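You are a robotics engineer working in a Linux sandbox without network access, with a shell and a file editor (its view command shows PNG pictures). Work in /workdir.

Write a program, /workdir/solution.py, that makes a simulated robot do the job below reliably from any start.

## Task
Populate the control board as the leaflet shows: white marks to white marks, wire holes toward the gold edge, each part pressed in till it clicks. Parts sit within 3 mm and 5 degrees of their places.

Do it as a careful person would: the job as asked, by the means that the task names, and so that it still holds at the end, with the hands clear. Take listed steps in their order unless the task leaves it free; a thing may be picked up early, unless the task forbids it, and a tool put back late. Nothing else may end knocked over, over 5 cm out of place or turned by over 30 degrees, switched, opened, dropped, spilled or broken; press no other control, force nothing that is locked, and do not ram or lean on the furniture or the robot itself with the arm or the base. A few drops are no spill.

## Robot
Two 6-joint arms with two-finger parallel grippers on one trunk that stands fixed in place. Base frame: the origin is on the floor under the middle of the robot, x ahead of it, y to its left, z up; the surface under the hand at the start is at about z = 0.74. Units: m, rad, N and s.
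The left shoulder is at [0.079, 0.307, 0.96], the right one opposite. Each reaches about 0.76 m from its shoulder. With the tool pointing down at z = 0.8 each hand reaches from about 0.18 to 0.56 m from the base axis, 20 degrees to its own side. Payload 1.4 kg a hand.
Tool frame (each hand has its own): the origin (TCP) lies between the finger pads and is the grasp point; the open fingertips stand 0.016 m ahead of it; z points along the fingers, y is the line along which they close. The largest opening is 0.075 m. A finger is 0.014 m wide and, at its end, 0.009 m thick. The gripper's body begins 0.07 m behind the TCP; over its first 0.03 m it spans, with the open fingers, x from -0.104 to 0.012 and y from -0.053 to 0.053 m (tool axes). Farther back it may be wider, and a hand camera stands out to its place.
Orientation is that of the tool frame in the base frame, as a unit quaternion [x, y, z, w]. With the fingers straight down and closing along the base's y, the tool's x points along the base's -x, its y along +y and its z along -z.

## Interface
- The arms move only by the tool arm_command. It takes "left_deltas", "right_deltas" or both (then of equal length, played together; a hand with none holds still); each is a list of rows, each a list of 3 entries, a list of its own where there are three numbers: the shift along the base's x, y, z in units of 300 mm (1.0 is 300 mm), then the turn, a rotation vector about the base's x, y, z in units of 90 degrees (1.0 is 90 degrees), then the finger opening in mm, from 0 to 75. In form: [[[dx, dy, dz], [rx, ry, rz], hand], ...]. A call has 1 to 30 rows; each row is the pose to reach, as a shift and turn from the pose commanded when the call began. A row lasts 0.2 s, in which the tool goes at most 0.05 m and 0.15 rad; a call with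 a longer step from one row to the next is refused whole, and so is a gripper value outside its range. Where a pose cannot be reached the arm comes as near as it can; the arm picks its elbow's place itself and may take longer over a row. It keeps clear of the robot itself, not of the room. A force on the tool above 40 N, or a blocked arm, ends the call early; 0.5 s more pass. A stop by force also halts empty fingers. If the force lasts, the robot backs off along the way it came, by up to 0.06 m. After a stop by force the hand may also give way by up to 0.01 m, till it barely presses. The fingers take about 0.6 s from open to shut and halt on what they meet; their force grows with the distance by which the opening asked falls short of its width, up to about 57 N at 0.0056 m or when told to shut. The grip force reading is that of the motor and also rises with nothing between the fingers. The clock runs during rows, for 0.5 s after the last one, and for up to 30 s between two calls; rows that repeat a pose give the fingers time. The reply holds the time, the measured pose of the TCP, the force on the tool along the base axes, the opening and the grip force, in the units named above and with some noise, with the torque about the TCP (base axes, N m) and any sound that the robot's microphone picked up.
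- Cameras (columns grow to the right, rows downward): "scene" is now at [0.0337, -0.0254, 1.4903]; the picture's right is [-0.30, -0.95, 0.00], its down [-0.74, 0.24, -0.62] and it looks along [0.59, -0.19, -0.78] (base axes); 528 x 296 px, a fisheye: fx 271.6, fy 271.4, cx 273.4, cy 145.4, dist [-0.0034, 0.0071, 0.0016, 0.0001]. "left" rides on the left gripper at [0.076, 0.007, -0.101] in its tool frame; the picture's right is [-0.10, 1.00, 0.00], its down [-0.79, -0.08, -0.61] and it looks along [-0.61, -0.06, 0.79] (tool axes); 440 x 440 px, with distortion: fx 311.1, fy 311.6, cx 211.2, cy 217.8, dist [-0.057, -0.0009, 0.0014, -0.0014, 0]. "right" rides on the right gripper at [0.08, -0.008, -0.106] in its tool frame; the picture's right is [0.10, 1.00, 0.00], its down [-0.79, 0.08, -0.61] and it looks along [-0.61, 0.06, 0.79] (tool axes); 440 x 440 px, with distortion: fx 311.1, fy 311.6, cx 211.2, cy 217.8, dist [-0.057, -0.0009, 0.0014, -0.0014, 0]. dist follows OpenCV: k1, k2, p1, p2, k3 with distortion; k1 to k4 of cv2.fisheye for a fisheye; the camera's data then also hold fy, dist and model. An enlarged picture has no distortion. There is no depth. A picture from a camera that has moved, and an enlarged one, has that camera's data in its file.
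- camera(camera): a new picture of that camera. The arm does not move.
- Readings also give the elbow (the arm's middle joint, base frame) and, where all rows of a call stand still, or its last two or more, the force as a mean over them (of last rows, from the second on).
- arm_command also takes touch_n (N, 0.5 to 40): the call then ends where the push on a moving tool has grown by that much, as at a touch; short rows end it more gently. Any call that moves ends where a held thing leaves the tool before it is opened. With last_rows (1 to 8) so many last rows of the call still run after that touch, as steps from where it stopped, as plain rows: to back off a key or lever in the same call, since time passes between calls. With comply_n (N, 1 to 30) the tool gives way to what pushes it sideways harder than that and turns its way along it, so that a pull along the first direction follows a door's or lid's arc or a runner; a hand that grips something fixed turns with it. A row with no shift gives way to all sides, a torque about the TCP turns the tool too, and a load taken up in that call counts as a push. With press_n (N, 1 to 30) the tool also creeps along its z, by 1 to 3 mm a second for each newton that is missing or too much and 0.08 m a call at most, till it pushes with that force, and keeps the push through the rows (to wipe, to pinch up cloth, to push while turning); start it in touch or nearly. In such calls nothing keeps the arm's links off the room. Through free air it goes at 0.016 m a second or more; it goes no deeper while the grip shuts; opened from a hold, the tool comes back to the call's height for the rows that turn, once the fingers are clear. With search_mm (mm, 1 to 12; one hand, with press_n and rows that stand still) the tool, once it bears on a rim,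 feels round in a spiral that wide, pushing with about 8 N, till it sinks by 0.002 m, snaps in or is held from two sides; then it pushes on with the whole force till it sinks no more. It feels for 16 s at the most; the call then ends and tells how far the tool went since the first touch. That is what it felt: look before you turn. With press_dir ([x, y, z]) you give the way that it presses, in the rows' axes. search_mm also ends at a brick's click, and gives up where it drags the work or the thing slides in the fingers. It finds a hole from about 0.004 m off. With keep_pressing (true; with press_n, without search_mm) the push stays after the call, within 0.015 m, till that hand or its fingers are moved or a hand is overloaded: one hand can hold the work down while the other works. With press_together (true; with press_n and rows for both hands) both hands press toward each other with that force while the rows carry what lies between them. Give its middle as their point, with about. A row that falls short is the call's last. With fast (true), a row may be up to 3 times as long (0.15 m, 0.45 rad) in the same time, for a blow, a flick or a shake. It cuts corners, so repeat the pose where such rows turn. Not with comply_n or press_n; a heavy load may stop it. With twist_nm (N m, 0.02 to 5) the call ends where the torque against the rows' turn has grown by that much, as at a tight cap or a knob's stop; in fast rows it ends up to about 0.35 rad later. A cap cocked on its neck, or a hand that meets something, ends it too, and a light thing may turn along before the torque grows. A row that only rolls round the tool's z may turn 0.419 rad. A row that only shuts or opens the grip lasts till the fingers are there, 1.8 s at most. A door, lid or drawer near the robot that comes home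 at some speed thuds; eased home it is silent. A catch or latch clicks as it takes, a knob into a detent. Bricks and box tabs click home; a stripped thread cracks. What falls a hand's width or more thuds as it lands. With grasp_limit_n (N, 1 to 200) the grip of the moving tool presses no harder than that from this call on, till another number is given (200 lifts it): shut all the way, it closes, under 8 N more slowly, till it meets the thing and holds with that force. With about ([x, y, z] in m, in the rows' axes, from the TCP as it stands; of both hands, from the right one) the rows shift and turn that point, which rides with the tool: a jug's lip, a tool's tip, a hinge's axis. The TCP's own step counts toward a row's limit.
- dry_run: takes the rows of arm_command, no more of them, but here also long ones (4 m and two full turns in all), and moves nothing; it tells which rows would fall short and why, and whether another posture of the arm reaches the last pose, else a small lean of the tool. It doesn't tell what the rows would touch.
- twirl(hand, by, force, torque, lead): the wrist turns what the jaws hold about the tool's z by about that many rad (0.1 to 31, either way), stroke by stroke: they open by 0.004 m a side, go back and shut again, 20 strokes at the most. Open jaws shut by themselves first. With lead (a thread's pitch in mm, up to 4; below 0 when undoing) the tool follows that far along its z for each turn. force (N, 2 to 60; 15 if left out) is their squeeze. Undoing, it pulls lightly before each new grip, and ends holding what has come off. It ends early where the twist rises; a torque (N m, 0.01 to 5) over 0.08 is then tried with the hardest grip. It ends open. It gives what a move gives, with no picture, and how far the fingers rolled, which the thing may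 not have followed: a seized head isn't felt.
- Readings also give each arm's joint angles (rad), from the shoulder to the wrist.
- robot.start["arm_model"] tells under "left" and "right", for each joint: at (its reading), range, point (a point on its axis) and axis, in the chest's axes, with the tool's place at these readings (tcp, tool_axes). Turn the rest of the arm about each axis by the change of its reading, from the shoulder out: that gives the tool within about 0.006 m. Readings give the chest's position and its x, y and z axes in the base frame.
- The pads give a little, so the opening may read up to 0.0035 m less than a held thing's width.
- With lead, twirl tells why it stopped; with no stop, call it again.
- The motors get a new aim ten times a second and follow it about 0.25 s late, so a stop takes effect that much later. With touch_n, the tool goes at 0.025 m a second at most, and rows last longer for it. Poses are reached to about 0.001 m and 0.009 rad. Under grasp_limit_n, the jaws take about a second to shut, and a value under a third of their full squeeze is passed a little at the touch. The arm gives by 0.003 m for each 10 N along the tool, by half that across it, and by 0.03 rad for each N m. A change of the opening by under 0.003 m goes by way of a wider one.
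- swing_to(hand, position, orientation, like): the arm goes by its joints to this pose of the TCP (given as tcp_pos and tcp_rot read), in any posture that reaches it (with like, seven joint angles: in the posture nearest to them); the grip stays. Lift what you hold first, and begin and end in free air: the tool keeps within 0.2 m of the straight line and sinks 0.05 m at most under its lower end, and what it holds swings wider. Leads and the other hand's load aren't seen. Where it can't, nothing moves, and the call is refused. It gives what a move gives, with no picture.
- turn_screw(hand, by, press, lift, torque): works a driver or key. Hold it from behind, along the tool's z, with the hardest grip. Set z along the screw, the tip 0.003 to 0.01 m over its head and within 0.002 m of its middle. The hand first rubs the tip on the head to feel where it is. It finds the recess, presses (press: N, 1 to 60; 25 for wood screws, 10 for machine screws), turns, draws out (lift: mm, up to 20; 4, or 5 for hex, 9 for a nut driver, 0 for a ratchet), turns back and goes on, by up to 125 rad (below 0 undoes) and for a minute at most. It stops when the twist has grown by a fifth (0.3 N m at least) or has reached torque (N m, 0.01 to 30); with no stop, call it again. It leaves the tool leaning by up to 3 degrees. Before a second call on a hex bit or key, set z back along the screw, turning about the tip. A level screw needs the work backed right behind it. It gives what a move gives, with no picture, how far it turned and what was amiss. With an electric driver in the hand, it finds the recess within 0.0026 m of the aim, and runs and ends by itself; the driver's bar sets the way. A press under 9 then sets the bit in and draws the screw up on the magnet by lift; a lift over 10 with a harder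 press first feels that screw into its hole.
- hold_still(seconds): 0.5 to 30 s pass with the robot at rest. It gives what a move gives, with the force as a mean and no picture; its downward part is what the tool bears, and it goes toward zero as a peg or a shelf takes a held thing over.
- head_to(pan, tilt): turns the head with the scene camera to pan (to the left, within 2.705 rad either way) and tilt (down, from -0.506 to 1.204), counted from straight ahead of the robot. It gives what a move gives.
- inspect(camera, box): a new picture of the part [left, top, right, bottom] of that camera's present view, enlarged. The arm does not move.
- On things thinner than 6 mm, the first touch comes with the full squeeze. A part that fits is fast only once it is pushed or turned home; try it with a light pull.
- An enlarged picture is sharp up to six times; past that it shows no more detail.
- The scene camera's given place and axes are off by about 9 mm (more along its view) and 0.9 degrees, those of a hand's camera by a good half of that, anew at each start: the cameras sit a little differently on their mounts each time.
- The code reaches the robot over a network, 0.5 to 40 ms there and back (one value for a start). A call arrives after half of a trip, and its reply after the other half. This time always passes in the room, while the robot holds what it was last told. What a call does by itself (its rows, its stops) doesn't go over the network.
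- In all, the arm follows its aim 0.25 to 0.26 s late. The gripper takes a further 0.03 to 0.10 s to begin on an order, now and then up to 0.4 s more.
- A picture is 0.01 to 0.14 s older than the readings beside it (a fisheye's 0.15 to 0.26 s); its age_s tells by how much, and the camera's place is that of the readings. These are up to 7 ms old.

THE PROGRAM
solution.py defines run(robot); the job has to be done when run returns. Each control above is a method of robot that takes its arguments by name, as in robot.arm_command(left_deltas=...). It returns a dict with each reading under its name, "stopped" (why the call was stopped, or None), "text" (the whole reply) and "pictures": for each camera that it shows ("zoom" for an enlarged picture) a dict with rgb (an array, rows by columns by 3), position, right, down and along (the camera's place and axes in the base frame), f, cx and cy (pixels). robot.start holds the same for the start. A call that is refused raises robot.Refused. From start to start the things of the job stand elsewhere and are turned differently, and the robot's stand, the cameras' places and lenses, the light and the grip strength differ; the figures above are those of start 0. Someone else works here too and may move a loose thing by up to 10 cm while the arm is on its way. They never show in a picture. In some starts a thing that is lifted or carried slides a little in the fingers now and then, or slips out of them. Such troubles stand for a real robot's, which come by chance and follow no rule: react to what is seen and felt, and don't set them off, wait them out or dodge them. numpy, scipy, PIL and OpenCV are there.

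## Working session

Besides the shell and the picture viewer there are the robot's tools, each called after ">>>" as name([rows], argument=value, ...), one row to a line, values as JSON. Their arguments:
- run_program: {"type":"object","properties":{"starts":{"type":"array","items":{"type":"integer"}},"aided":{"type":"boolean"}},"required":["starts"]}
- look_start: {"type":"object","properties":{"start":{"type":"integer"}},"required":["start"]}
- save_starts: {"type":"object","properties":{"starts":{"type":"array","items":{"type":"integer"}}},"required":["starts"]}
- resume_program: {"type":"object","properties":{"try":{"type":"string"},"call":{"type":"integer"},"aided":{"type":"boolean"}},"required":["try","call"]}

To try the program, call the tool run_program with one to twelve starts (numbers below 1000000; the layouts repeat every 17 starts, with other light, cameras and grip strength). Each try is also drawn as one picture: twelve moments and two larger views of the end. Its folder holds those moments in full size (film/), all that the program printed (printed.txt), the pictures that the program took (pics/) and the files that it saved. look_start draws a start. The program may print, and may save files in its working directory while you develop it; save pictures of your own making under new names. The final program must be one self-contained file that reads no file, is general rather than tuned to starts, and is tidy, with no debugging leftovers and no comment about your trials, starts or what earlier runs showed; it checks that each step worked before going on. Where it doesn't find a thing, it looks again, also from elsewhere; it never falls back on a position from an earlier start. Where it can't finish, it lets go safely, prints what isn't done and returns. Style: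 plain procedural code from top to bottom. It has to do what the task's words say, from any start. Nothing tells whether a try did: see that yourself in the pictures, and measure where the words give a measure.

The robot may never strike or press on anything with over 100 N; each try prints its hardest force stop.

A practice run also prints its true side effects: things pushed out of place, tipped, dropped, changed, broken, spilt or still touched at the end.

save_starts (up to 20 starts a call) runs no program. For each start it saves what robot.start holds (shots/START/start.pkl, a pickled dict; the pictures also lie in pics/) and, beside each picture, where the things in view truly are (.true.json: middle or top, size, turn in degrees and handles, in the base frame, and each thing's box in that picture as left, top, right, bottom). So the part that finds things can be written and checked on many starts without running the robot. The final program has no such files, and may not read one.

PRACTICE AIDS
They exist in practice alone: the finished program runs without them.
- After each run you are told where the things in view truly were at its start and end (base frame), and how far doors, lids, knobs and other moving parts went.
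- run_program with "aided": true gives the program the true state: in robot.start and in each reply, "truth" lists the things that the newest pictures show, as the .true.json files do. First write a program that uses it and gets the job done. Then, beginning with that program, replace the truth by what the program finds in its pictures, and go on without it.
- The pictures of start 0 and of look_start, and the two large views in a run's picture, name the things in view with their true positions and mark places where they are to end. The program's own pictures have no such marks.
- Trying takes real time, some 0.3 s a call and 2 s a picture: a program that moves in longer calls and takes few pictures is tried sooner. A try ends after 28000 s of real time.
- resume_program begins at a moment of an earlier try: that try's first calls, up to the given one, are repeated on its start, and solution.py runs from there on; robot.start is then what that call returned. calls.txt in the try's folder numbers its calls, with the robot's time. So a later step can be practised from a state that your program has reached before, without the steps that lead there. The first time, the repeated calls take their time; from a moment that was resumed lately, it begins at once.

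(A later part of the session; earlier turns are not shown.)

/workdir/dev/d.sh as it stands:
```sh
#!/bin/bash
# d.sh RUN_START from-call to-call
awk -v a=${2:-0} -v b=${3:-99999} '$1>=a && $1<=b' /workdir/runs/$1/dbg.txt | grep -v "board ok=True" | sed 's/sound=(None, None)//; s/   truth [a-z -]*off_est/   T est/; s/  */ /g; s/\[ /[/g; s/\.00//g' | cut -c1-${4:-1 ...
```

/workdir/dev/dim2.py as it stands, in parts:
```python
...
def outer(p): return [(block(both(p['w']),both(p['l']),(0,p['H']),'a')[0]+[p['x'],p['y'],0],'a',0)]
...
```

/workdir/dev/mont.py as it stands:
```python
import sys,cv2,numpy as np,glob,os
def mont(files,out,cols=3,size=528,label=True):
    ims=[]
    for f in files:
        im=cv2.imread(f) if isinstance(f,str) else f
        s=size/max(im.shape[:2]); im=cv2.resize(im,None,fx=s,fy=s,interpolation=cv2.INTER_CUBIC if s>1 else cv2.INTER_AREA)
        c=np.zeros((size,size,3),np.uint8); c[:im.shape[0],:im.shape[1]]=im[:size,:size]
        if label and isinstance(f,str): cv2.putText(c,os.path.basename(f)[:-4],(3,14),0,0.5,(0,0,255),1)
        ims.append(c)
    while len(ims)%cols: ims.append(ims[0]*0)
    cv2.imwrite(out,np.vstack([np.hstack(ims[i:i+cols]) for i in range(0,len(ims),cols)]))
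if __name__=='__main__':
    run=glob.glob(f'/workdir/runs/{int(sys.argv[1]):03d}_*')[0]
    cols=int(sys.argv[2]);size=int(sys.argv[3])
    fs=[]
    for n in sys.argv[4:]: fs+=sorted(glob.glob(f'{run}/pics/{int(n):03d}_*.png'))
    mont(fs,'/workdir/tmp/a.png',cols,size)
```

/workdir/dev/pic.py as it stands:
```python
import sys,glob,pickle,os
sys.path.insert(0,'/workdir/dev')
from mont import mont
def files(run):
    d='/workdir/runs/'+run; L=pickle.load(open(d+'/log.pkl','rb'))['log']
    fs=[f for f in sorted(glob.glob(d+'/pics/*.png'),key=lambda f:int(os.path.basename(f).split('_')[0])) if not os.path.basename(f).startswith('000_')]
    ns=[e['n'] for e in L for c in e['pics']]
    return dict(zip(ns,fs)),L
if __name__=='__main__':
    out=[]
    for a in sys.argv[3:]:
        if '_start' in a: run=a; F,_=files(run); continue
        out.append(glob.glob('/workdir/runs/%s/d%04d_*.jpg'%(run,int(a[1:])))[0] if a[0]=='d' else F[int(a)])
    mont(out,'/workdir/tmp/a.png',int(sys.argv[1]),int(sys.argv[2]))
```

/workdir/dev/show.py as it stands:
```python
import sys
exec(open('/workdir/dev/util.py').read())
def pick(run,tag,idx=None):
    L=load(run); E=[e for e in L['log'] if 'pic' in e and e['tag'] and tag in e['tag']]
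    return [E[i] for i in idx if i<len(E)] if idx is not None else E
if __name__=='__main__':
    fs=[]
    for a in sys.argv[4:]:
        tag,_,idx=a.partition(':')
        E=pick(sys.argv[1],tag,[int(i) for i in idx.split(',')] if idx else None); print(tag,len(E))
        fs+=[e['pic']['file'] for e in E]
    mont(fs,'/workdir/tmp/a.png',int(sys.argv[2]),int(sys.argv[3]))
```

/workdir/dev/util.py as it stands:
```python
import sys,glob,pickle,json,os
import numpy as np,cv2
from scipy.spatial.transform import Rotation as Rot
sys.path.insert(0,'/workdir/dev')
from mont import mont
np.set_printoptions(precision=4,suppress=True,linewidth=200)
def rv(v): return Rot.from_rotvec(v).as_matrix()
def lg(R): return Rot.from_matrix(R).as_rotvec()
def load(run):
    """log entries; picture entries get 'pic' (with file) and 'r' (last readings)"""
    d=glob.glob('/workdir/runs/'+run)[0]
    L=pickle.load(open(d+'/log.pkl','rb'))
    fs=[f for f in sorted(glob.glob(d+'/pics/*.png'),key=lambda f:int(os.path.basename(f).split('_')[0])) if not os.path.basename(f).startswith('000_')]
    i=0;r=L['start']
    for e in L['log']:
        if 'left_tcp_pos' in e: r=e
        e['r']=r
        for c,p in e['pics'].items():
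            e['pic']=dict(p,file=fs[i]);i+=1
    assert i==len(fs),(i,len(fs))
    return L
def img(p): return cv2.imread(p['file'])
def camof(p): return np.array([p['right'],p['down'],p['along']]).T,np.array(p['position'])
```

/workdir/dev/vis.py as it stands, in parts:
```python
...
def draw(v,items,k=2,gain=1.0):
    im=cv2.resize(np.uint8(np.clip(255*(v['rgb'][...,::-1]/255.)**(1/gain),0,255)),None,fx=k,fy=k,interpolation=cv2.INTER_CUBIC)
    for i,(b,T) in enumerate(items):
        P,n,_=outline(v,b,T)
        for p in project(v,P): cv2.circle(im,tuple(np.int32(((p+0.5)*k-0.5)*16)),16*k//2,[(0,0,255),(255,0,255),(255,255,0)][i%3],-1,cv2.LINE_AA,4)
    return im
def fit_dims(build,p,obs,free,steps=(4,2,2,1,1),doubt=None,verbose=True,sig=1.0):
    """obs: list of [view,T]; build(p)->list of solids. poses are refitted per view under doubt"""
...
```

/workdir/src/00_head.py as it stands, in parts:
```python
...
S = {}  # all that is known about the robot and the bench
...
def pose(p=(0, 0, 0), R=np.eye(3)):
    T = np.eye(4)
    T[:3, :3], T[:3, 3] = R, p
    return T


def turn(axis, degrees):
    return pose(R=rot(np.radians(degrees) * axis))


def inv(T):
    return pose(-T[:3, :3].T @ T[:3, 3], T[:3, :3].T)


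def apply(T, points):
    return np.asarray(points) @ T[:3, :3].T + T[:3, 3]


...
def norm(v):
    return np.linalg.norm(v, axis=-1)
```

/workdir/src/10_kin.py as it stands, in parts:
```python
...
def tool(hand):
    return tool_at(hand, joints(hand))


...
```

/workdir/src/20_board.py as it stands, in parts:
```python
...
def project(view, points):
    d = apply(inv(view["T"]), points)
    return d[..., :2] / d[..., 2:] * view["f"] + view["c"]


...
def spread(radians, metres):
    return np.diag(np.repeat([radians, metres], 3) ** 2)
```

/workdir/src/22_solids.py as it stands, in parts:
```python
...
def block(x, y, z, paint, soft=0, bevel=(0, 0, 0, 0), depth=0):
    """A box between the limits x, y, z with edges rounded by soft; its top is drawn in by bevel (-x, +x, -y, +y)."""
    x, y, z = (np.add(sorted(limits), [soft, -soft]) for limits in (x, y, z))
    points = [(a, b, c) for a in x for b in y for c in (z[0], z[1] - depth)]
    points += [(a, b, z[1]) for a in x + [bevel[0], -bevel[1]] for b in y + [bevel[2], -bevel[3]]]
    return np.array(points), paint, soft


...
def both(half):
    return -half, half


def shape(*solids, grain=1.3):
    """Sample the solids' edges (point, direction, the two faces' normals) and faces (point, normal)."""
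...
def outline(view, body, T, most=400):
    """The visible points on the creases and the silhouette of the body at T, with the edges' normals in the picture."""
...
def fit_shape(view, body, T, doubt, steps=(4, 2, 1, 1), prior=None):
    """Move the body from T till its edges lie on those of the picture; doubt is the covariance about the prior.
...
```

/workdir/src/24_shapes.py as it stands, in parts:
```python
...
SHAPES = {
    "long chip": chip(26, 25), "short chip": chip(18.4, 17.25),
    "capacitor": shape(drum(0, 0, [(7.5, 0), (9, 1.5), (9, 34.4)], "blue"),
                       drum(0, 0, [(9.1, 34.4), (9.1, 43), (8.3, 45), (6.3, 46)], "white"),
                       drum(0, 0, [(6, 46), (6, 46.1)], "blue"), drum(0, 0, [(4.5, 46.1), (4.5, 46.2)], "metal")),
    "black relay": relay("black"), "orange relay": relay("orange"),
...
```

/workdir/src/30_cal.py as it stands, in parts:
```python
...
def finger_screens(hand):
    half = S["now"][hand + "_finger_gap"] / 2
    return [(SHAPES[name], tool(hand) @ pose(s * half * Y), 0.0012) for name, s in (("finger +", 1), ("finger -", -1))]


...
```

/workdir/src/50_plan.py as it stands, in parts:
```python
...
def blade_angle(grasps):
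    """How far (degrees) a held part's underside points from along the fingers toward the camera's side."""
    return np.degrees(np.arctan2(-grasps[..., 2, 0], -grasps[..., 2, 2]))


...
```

View /workdir/tmp/a.png

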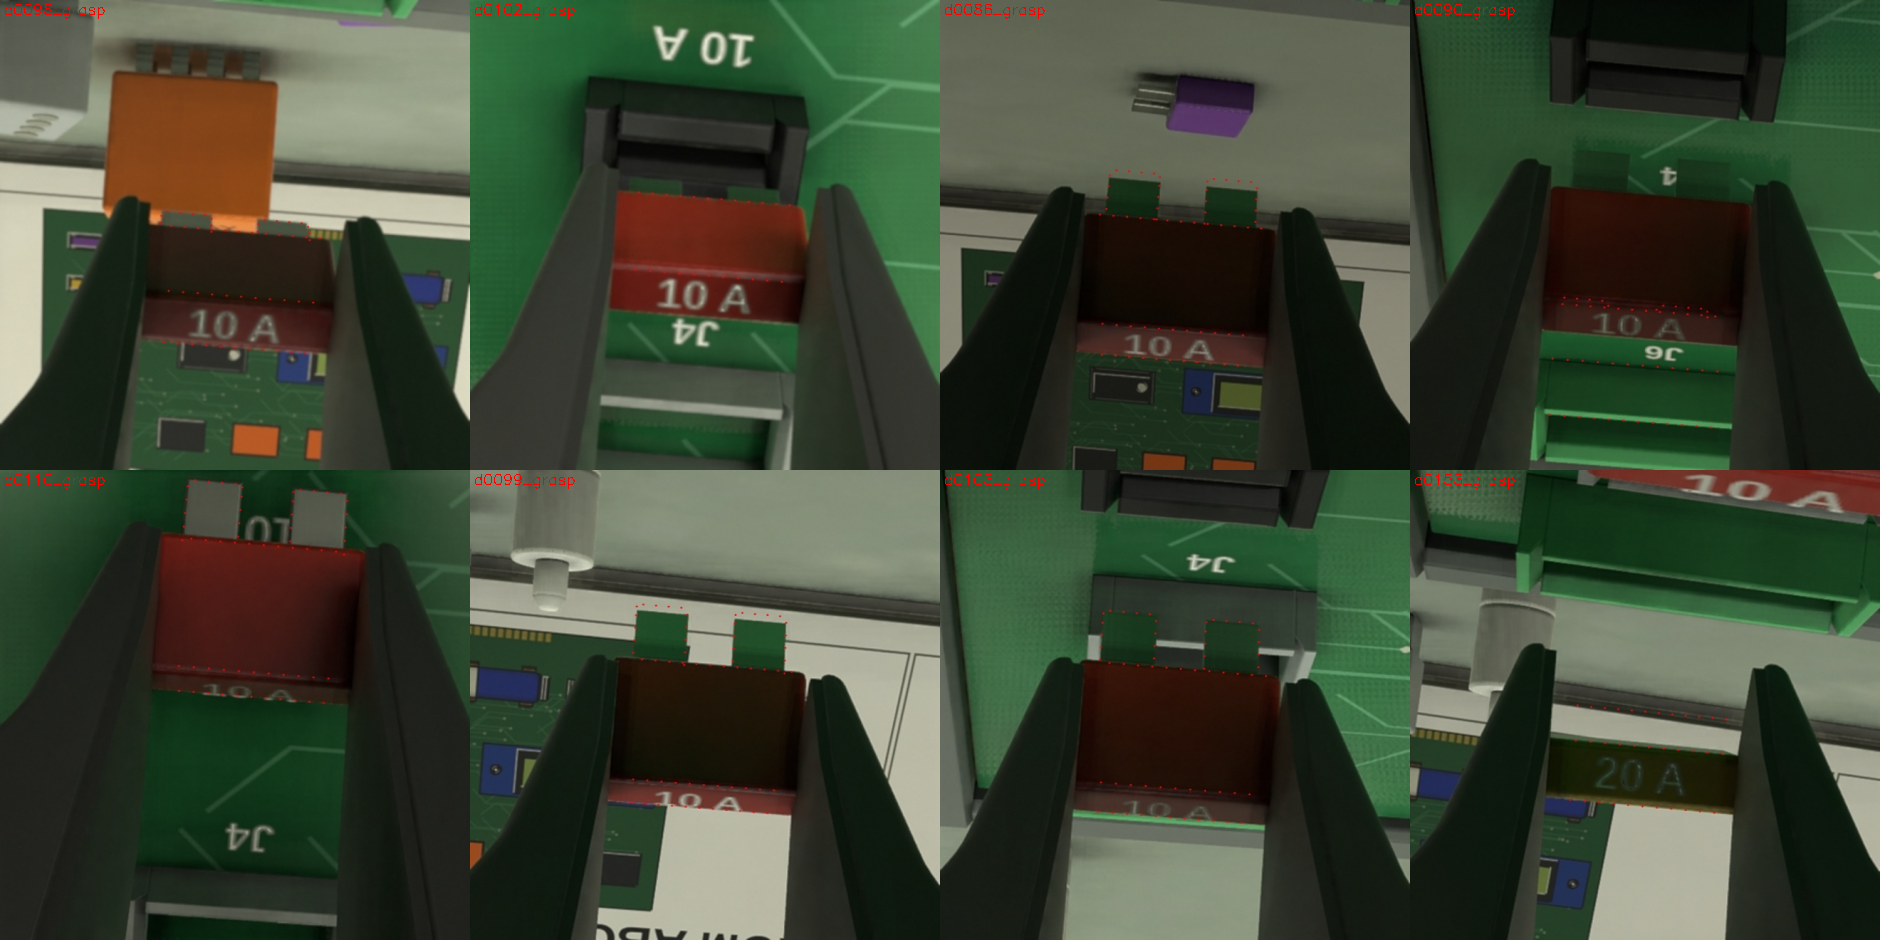

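```bash
cd /workdir && cat dev/dim5.py dev/vis.py; dev/d.sh 025_start13 60 500 170 | grep -v wipe | grep -E "pivot|grasp|T est|!|====|LOST|wiggle" | head -70
```

```text
exec(open('/workdir/dev/vis.py').read())
from pic import files
obs={}
for run,last in [a.split(':') for a in sys.argv[1:]]:
    F,L=files(run)
    lay=pickle.load(open('/workdir/tmp/layouts.pkl','rb'))[int(run.split('start')[1])%17]; B=np.r_[lay['board'],0.7553]
    for e in L[:int(last)]:
        if 'note' in e and 'fitted' in e['note'] and e['n']<len(L) and 'truth' in L[e['n']]:
            n=L[e['n']]; h=e['args']['camera']; S[h]=n['arms'][h]; name=e['note']['part']
            S['now']=[x for x in L[:e['n']] if 'left_tcp_pos' in x][-1]; Tt=tool(h)
            T=Tt@e['note']['fitted']; m=apply(T,SHAPES[name]['middle'])
            t=min(n['truth'],key=lambda t:norm(np.array(t['centre'])-B-m)); c=np.array(t['centre'])-B
            if norm(c-m)>0.006: continue
            p=e['pics']['zoom']; v={'rgb':np.ascontiguousarray(cv2.imread(F[e['n']])[...,::-1]),'f':p['f'],'c':np.array([p['cx'],p['cy']]),'T':Tt@S[h]['mount'],'screens':finger_screens(h)}
            r=m-v['T'][:3,3]; r/=norm(r)
            obs.setdefault(name,[]).append([v,pose(r*((c-m)@r))@T])
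def chipb(p): return [block(both(p['w']), both(p['half']), (p['lo'], 10), "black", 0.4), drum(0, p['dot'], [(p['r'], 10), (p['r'], 10.1)], "white"), *(block(((p['leg']-0.6) * s, p['leg'] * s), both(p['legs']), (0, p['lt']), "any") for s in (1, -1))]
ims=[]
for name,half,legs in (('long chip',25.8,24.8),('short chip',18.2,17.2)):
    p=dict(w=7,half=half,lo=5.5,dot=half-5.5,r=3.2,leg=7.9,legs=legs,lt=8.3)
    o=obs[name]; p=fit_dims(chipb,p,o,list(p),steps=(2,2,1,1),doubt=spread(0.03,0.0003))
    ims+=[draw(v,[(shape(*chipb(p)),T)],2,1.5) for v,T in o[:3]]
mont(ims,'/workdir/tmp/a.png',3,500)
exec(open('/workdir/dev/util.py').read())
for f in sorted(glob.glob('/workdir/src/*.py')): exec(compile(open(f).read(),f,'exec'))
from show import pick
def viewof(e,T=None):
    p=e['pic']; return {'rgb':np.ascontiguousarray(img(p)[...,::-1]),'f':p['f'],'c':np.array([p['cx'],p['cy']]),'T':e['note']['T'] if T is None else T}
def draw(v,items,k=2,gain=1.0):
    im=cv2.resize(np.uint8(np.clip(255*(v['rgb'][...,::-1]/255.)**(1/gain),0,255)),None,fx=k,fy=k,interpolation=cv2.INTER_CUBIC)
    for i,(b,T) in enumerate(items):
        P,n,_=outline(v,b,T)
        for p in project(v,P): cv2.circle(im,tuple(np.int32(((p+0.5)*k-0.5)*16)),16*k//2,[(0,0,255),(255,0,255),(255,255,0)][i%3],-1,cv2.LINE_AA,4)
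    return im
def fit_dims(build,p,obs,free,steps=(4,2,2,1,1),doubt=None,verbose=True,sig=1.0):
    """obs: list of [view,T]; build(p)->list of solids. poses are refitted per view under doubt"""
    p=dict(p); p0=dict(p); prior=[o[1] for o in obs]
    for step in steps:
        sol=build(p); b=shape(*sol); V=np.vstack([s[0] for s in sol])
        # barycentric coordinates of the samples on vertex pairs
        E=b['edges'];pts=E[:,0]*1e3;dirs=E[:,1]; own=np.repeat(np.arange(len(sol)),[len(s[0]) for s in sol])
        ij=np.zeros((len(pts),2),int);tt=np.zeros(len(pts))
        cnt=[len(shape(s)['edges']) for s in sol]; eo=np.repeat(np.arange(len(sol)),cnt)
        for n in range(len(pts)):
            idx=np.flatnonzero(own==eo[n]);d=V[idx]-pts[n];s=d@dirs[n];on=norm(d-s[:,None]*dirs[n])<1e-3
            i=idx[on][s[on].argmin()];j=idx[on][s[on].argmax()];ij[n]=i,j;tt[n]=-s[on].min()/(s[on].max()-s[on].min())
        D=[]
        for k in free:
            dV=(np.vstack([s[0] for s in build(dict(p,**{k:p[k]+0.01}))])-V)/0.01*1e-3
            D.append(dV[ij[:,0]]*(1-tt[:,None])+dV[ij[:,1]]*tt[:,None])
        D=np.stack(D,-1); M=[]
        for v,T in obs:
            P,N,idx=outline(v,b,T)
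            if len(P)<10: M.append(None);continue
            off,st=edges_near(v,project(v,P),N,step); J=(N[:,:,None]*pixel_slopes(v,P,T[:3,3])).sum(1)
            M.append((off,st,J,np.einsum('na,nak->nk',J[:,3:]@T[:3,:3],D[idx])))
        nf=len(free);x=np.zeros(nf+6*len(obs));W=np.linalg.inv(doubt)
        for width in step*np.array([3,2.5,2,1.5,1.2,1,.8,.8]):
            H=np.zeros((len(x),)*2);g=np.zeros(len(x));H[:nf,:nf]=np.eye(nf)/sig**2;g[:nf]=-(np.array([p[k]-p0[k] for k in free])+x[:nf])/sig**2
            sc=[]
            for i,m in enumerate(M):
                sl=np.r_[:nf,nf+6*i:nf+6*i+6];H[np.ix_(sl[nf:],sl[nf:])]+=W;g[sl[nf:]]-=W@(gap(prior[i],obs[i][1])+x[sl[nf:]])
                if m is None: continue
                off,st,J,K=m;A=np.c_[K,J];miss=off-(A@x[sl])[:,None];like=st*np.exp(-.5*(miss/width)**2)
                tr=0.2*like*like.max(1,keepdims=True)/(like.sum(1,keepdims=True)+.05)/(0.8*step)**2
                H[np.ix_(sl,sl)]+=A.T@(A*tr.sum(1,keepdims=True));g[sl]+=A.T@(tr*miss).sum(1);sc.append((st*np.exp(-.5*(miss/1.5/step)**2)).max(1).mean())
            x+=np.linalg.solve(H,g)
        for k,d in zip(free,x): p[k]+=d
        for i,o in enumerate(obs): o[1]=nudge(o[1],x[nf+6*i:nf+6*i+6])
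    sd=np.sqrt(np.diag(np.linalg.inv(H)))
    if verbose: print(' '.join('%s=%.2f(%.2f)'%(k,p[k],s) for k,s in zip(free,sd)),'| n',len(obs),'score %.2f'%np.mean(sc))
    return p
60 ===== long chip
60 ===== short chip
60 ===== capacitor
60 ===== capacitor
60 ===== capacitor
60 ===== black relay
60 ===== orange relay
60 ===== orange relay
60 ===== black relay
60 ===== red fuse
82 pivot start=75 end=20 hinge=[-1.9 0. 13.5] reach=14.20 ok=-50
100 grasp score=0.87 change=[5.9 135.8 -3.6 -0.4 -0.3 2.5]
100 pivoted angle=27.78 give=6.45 tool=-49.86 hinge=[-4.6 0. 13.4]
101 T est=[0.5 2. -0.5] off_goal=[77. -93. 24.] yaw=90 tilt=25
104 grasp score=0.81 change=[2.4 -77.3 -3.7 0.4 -0. -0.6]
105 T est=[1.3 -0.3 -2.8] off_goal=[2. 0. 15.] yaw=90 tilt=3
116 T est=[2.8 -0. -1.7] off_goal=[3. 0. 6.] yaw=90 tilt=1
122 wiggle travel=8.96
123 T est=[3.5 1.3 -1.5] off_goal=[4. -1. 6.] yaw=90 tilt=1
126 grasp score=0.82 change=[-3.8 -28.3 1.9 0.1 0. -0.8]
127 T est=[2.4 0.4 -1.5] off_goal=[2. -3. 13.] yaw=90 tilt=0
147 T est=[2.9 0.6 -2.3] off_goal=[4. 1. 6.] yaw=90 tilt=1
153 wiggle travel=11.31
154 T est=[2.6 -0.2 -2.2] off_goal=[5. 1. 7.] yaw=90 tilt=1
157 grasp score=0.81 change=[0.4 -19. -2.4 0.4 -0. -1. ]
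158 T est=[3. 0.1 -2.8] off_goal=[3. 1. 15.] yaw=90 tilt=1
165 T est=[2.7 0.4 -3.1] off_goal=[3. 1. 6.] yaw=90 tilt=3
171 wiggle travel=12.50
172 T est=[3.4 1.8 -3.2] off_goal=[5. 1. 7.] yaw=90 tilt=2
175 grasp score=0.83 change=[-1.9 -2.5 0. -0.1 0. 0.1]
176 T est=[3.3 0.6 -2.9] off_goal=[5. 1. 16.] yaw=90 tilt=2
180 T est=[3. 0.8 -3.1] off_goal=[3. 0. 6.] yaw=90 tilt=3
186 wiggle travel=7.36
221 T est=[16. 2. -9.] off_goal=[16. 2. -9.] yaw=90 tilt=90
221 ===== yellow fuse
277 pivot start=75 end=20 hinge=[-0.9 0. 13.4] reach=14.42 ok=-50
298 grasp score=0.86 change=[2.3 89.6 -3.8 -1.1 0.3 0.1]
298 pivoted angle=25.14 give=5.21 tool=-49.64 hinge=[-3.6 0. 12.2]
299 T est=[1.5 -3.5 -2.2] off_goal=[77. -95. 20.] yaw=90 tilt=22
302 grasp score=0.80 change=[5.4 3.3 -8.4 0.1 -0. -0.1]
303 T est=[2.4 -0.3 -2. ] off_goal=[1. 0. 14.] yaw=90 tilt=3
320 T est=[2.2 -0.6 -2.2] off_goal=[1. -1. 5.] yaw=89 tilt=5
322 ! snap None []
326 T est=[-0. 0. 0.] off_goal=[-0. 0. 0.] yaw=89 tilt=0
326 ===== purple fuse
369 pivot start=75 end=20 hinge=[-1.6 0. 13.1] reach=14.14 ok=-50
389 grasp score=0.84 change=[0.1 -11.5 -2.9 -6.4 -0.2 7.9]
389 pivoted angle=19.34 give=10 tool=-49.72 hinge=[-7.3 0. 15. ]
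390 T est=[-3.7 0.3 0.8] off_goal=[75. -98. 27.] yaw=89 tilt=38
393 grasp score=0.84 change=[1.1 -891.4 5.9 -6.8 0. -5. ]
394 T est=[-8.3 0.8 -4.5] off_goal=[-2. 3. 18.] yaw=90 tilt=7
```

```bash
cd /workdir && cat > dev/fuse1.py <<'E'
exec(open('/workdir/dev/vis.py').read())
from pic import files
def gather(runs):
    out=[]
    for run in runs:
        F,L=files(run); lay=pickle.load(open('/workdir/tmp/layouts.pkl','rb'))[int(run.split('start')[1])%17]; B=np.r_[lay['board'],0.7553]
        for e in L[:-1]:
            if 'note' in e and 'fitted' in e['note'] and 'fuse' in e['note']['part'] and L[e['n']]['name']=='camera' and 'truth' in L[e['n']]:
                n=L[e['n']]; h=e['args']['camera']; S[h]=n['arms'][h]; name=e['note']['part']
                S['now']=[x for x in L[:e['n']] if 'left_tcp_pos' in x][-1]; Tt=tool(h)
                T=Tt@e['note']['fitted']; m=apply(T,[0,0,0.01])
                ts=[t for t in n['truth'] if 'fuse' in t['name']]
                if not ts: continue
                t=min(ts,key=lambda t:norm(np.array(t['centre'])-B-m)); c=np.array(t['centre'])-B
                tl=np.degrees(np.arctan2(-Tt[2,0],-Tt[2,2])); est=blade_angle(inv(e['note']['fitted'])); pr=blade_angle(inv(e['note']['prior']))
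                p=e['pics']['zoom']; v={'rgb':np.ascontiguousarray(cv2.imread(F[e['n']])[...,::-1]),'f':p['f'],'c':np.array([p['cx'],p['cy']]),'T':S[h]['mount'],
                   'screens':[(f,inv(Tt)@U,mg) for f,U,mg in finger_screens(h)]}
                out.append(dict(run=run,n=e['n'],view=v,Tt=Tt,prior=e['note']['prior'],fitted=e['note']['fitted'],c=apply(inv(Tt),c),opts=(tl+t['tilt'],tl-t['tilt']),est=est,pr=pr,name=name,gap=S['now'][h+'_finger_gap'],z=c[2],x=c[0]))
    return out
if __name__=='__main__':
    O=gather(['025_start%d'%s for s in (7,10,11,13)])
    for i,o in enumerate(O): print(i,o['run'],o['n'],np.round(o['opts']),'est %.0f'%o['est'],np.round(o['c']*1e3,1),np.round(apply(o['fitted'],[0,0,.01])*1e3,1))
    pickle.dump(O,open('/workdir/tmp/fuse1.pkl','wb'))
    mont([draw(o['view'],[],1,1.4) for o in O],'/workdir/tmp/a.png',6,320)
E
python3 dev/fuse1.py
```

```text
0 025_start7 98 [102.  -4.] est -5 [-5.3  2.8 22.4] [-3.9  0.1 20.3]
1 025_start7 102 [-4. -8.] est -28 [-5.5  0.3 22.9] [-3.6  0.1 20.9]
2 025_start10 99 [72. 28.] est 31 [-2.6  1.3 20.9] [-1.2 -0.1 20.6]
3 025_start10 103 [34. 28.] est 25 [-1.8  0.  21.8] [-0.9 -0.2 20. ]
4 025_start10 153 [127. -33.] est -20 [-10.5   0.7  21.5] [-6.1  0.  18.7]
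5 025_start10 180 [ 53. -43.] est -14 [-13.   -2.1  21.1] [ 4.8 -0.1  6.1]
6 025_start11 86 [80. 18.] est 23 [-5.2  1.7 21.1] [-4.6  0.1 22. ]
7 025_start11 90 [28. 18.] est -12 [-4.5  0.7 21.7] [-13.   -0.9  15.6]
8 025_start11 110 [ 36. -60.] est 32 [-2.1  0.6 19.3] [-1.9  0.1 19.5]
9 025_start13 100 [75. 25.] est 28 [-2.4  1.8 20.5] [-1.9 -0.3 20.3]
10 025_start13 104 [31. 25.] est 23 [-1.6 -0.6 22.2] [-1.4 -0.3 19.7]
11 025_start13 126 [24. 24.] est 22 [-3.2  0.1 20.7] [-1.3 -0.3 19. ]
12 025_start13 157 [23. 21.] est 21 [-2.9 -0.3 21.1] [-0.8 -0.3 18. ]
13 025_start13 175 [23. 19.] est 21 [-3.2  0.3 21.3] [-0.9 -0.3 18.1]
14 025_start13 298 [72. 28.] est 25 [-1.1 -3.2 20. ] [-1.3  0.3 18. ]
15 025_start13 302 [28. 22.] est 25 [-2.8  0.  20.1] [-1.2  0.3 17.9]
16 025_start13 389 [88. 12.] est 19 [-6.   0.  21.4] [-7.3 -0.2 25.2]
17 025_start13 393 [26. 12.] est -32 [-5.   0.6 21. ] [-14.1  -0.2  20.2]
```

View /workdir/tmp/a.png

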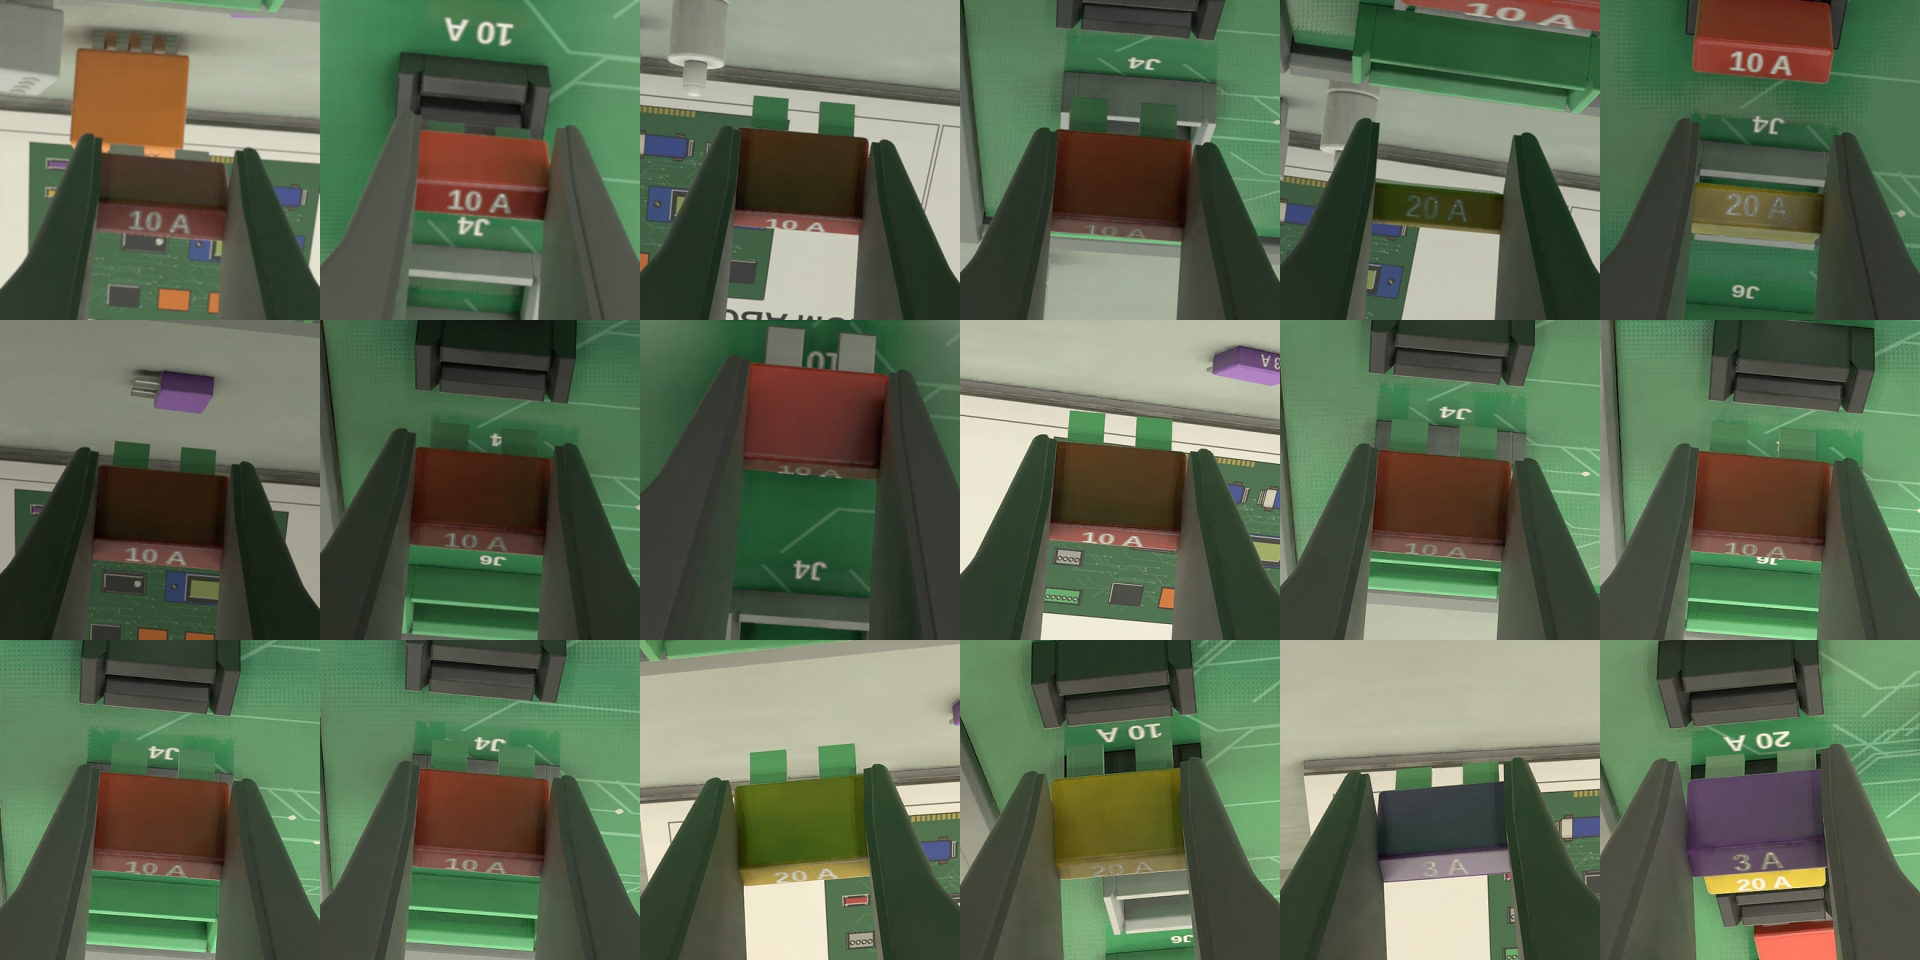

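```bash
cd /workdir && cat > dev/fuse2.py <<'E'
exec(open('/workdir/dev/fuse1.py').read().split("if __name__")[0])
O=pickle.load(open('/workdir/tmp/fuse1.pkl','rb'))
ang=[-4,-4,28,28,-33,-43,18,18,36,25,25,24,22,21,26,25,12,12]
def truthpose(o,a,seed):
    R=(turn(Y,a)@turn(X,180))[:3,:3]
    T=pose([0,0,0],R); c=o['c']*[1,0,1]
    return pose(c-R@[0,0,0.01],R)
obs=[]
for i in (0,2,3,6,8,9,10,11,12,13,14,15,16,17):
    o=O[i]; T=truthpose(o,ang[i],0); 
    eye=o['view']['T'][:3,3]; r=T[:3,3]-eye; r/=norm(r)
    D=np.zeros((6,6)); D[:3,:3]=np.diag([.015,.02,.015])**2; D[3:,3:]=0.002**2*np.eye(3)-(0.002**2-0.0003**2)*np.outer(r,r)
    T=fit_shape(o['view'],SHAPES['red fuse'],T,D,(6,3,2))[0]
    print(i,round(blade_angle(inv(T))),ang[i],np.round((apply(T,[0,0,.01])-o['c'])*1e3,1))
    obs.append([o['view'],T])
def b(p): return [block(both(p['t']),both(p['w']),(p['lo'],p['hi']),'red',1),*(block(both(p['bt']),(p['bi']*s,p['bo']*s),(p['tip'],p['lo']),'metal') for s in (1,-1))]
p=dict(t=3,w=9.5,lo=7,hi=20,bt=.5,bi=2.4,bo=7.4,tip=0)
p=fit_dims(b,p,obs,['t','w','lo','hi','bi','bo','tip'],steps=(3,2,2,1,1,1),doubt=spread(0.02,0.0004))
def draw2(v,B,T,k=3):
    im=cv2.resize(np.uint8(255*(v['rgb'][...,::-1]/255.)**0.6),None,fx=k,fy=k,interpolation=cv2.INTER_CUBIC)
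    P=project(v,outline(v,B,T)[0])
    for q in P: cv2.circle(im,tuple(np.int32(((q+0.5)*k-0.5)*16).tolist()),24,(255,255,0),-1,cv2.LINE_AA,4)
    c=np.int32(P.mean(0)*k); return im[max(0,c[1]-330):c[1]+330,c[0]-330:c[0]+330]
mont([draw2(v,shape(*b(p)),T) for v,T in [obs[i] for i in (0,1,3,4,5,10,12,7)]],'/workdir/tmp/a.png',4,480)
E
python3 dev/fuse2.py
```

```text
0 -5 -4 [ 0.1 -2.5 -0.1]
2 28 28 [ 0.6 -1.3  0.4]
3 27 28 [ 0.  -0.1 -0.4]
6 19 18 [ 0.6 -1.6  0.4]
8 35 36 [ 0.2 -0.4  0.1]
9 27 25 [ 0.1 -2.   0.2]
10 25 25 [-0.9  0.4 -0.7]
11 23 24 [ 0.7 -0.3  0.1]
12 22 22 [ 0.1  0.2 -0.2]
13 22 21 [ 0.2 -0.3  0.1]
14 27 26 [-1.2  3.3 -0.4]
15 26 25 [0.3 0.1 0.2]
16 15 12 [ 0.5 -0.   0.7]
17 12 12 [ 0.  -0.5 -0.1]
t=2.75(0.03) w=9.50(1.00) lo=6.61(0.13) hi=20.20(0.14) bi=2.31(0.02) bo=7.46(0.02) tip=0.17(0.14) | n 14 score 0.89
```

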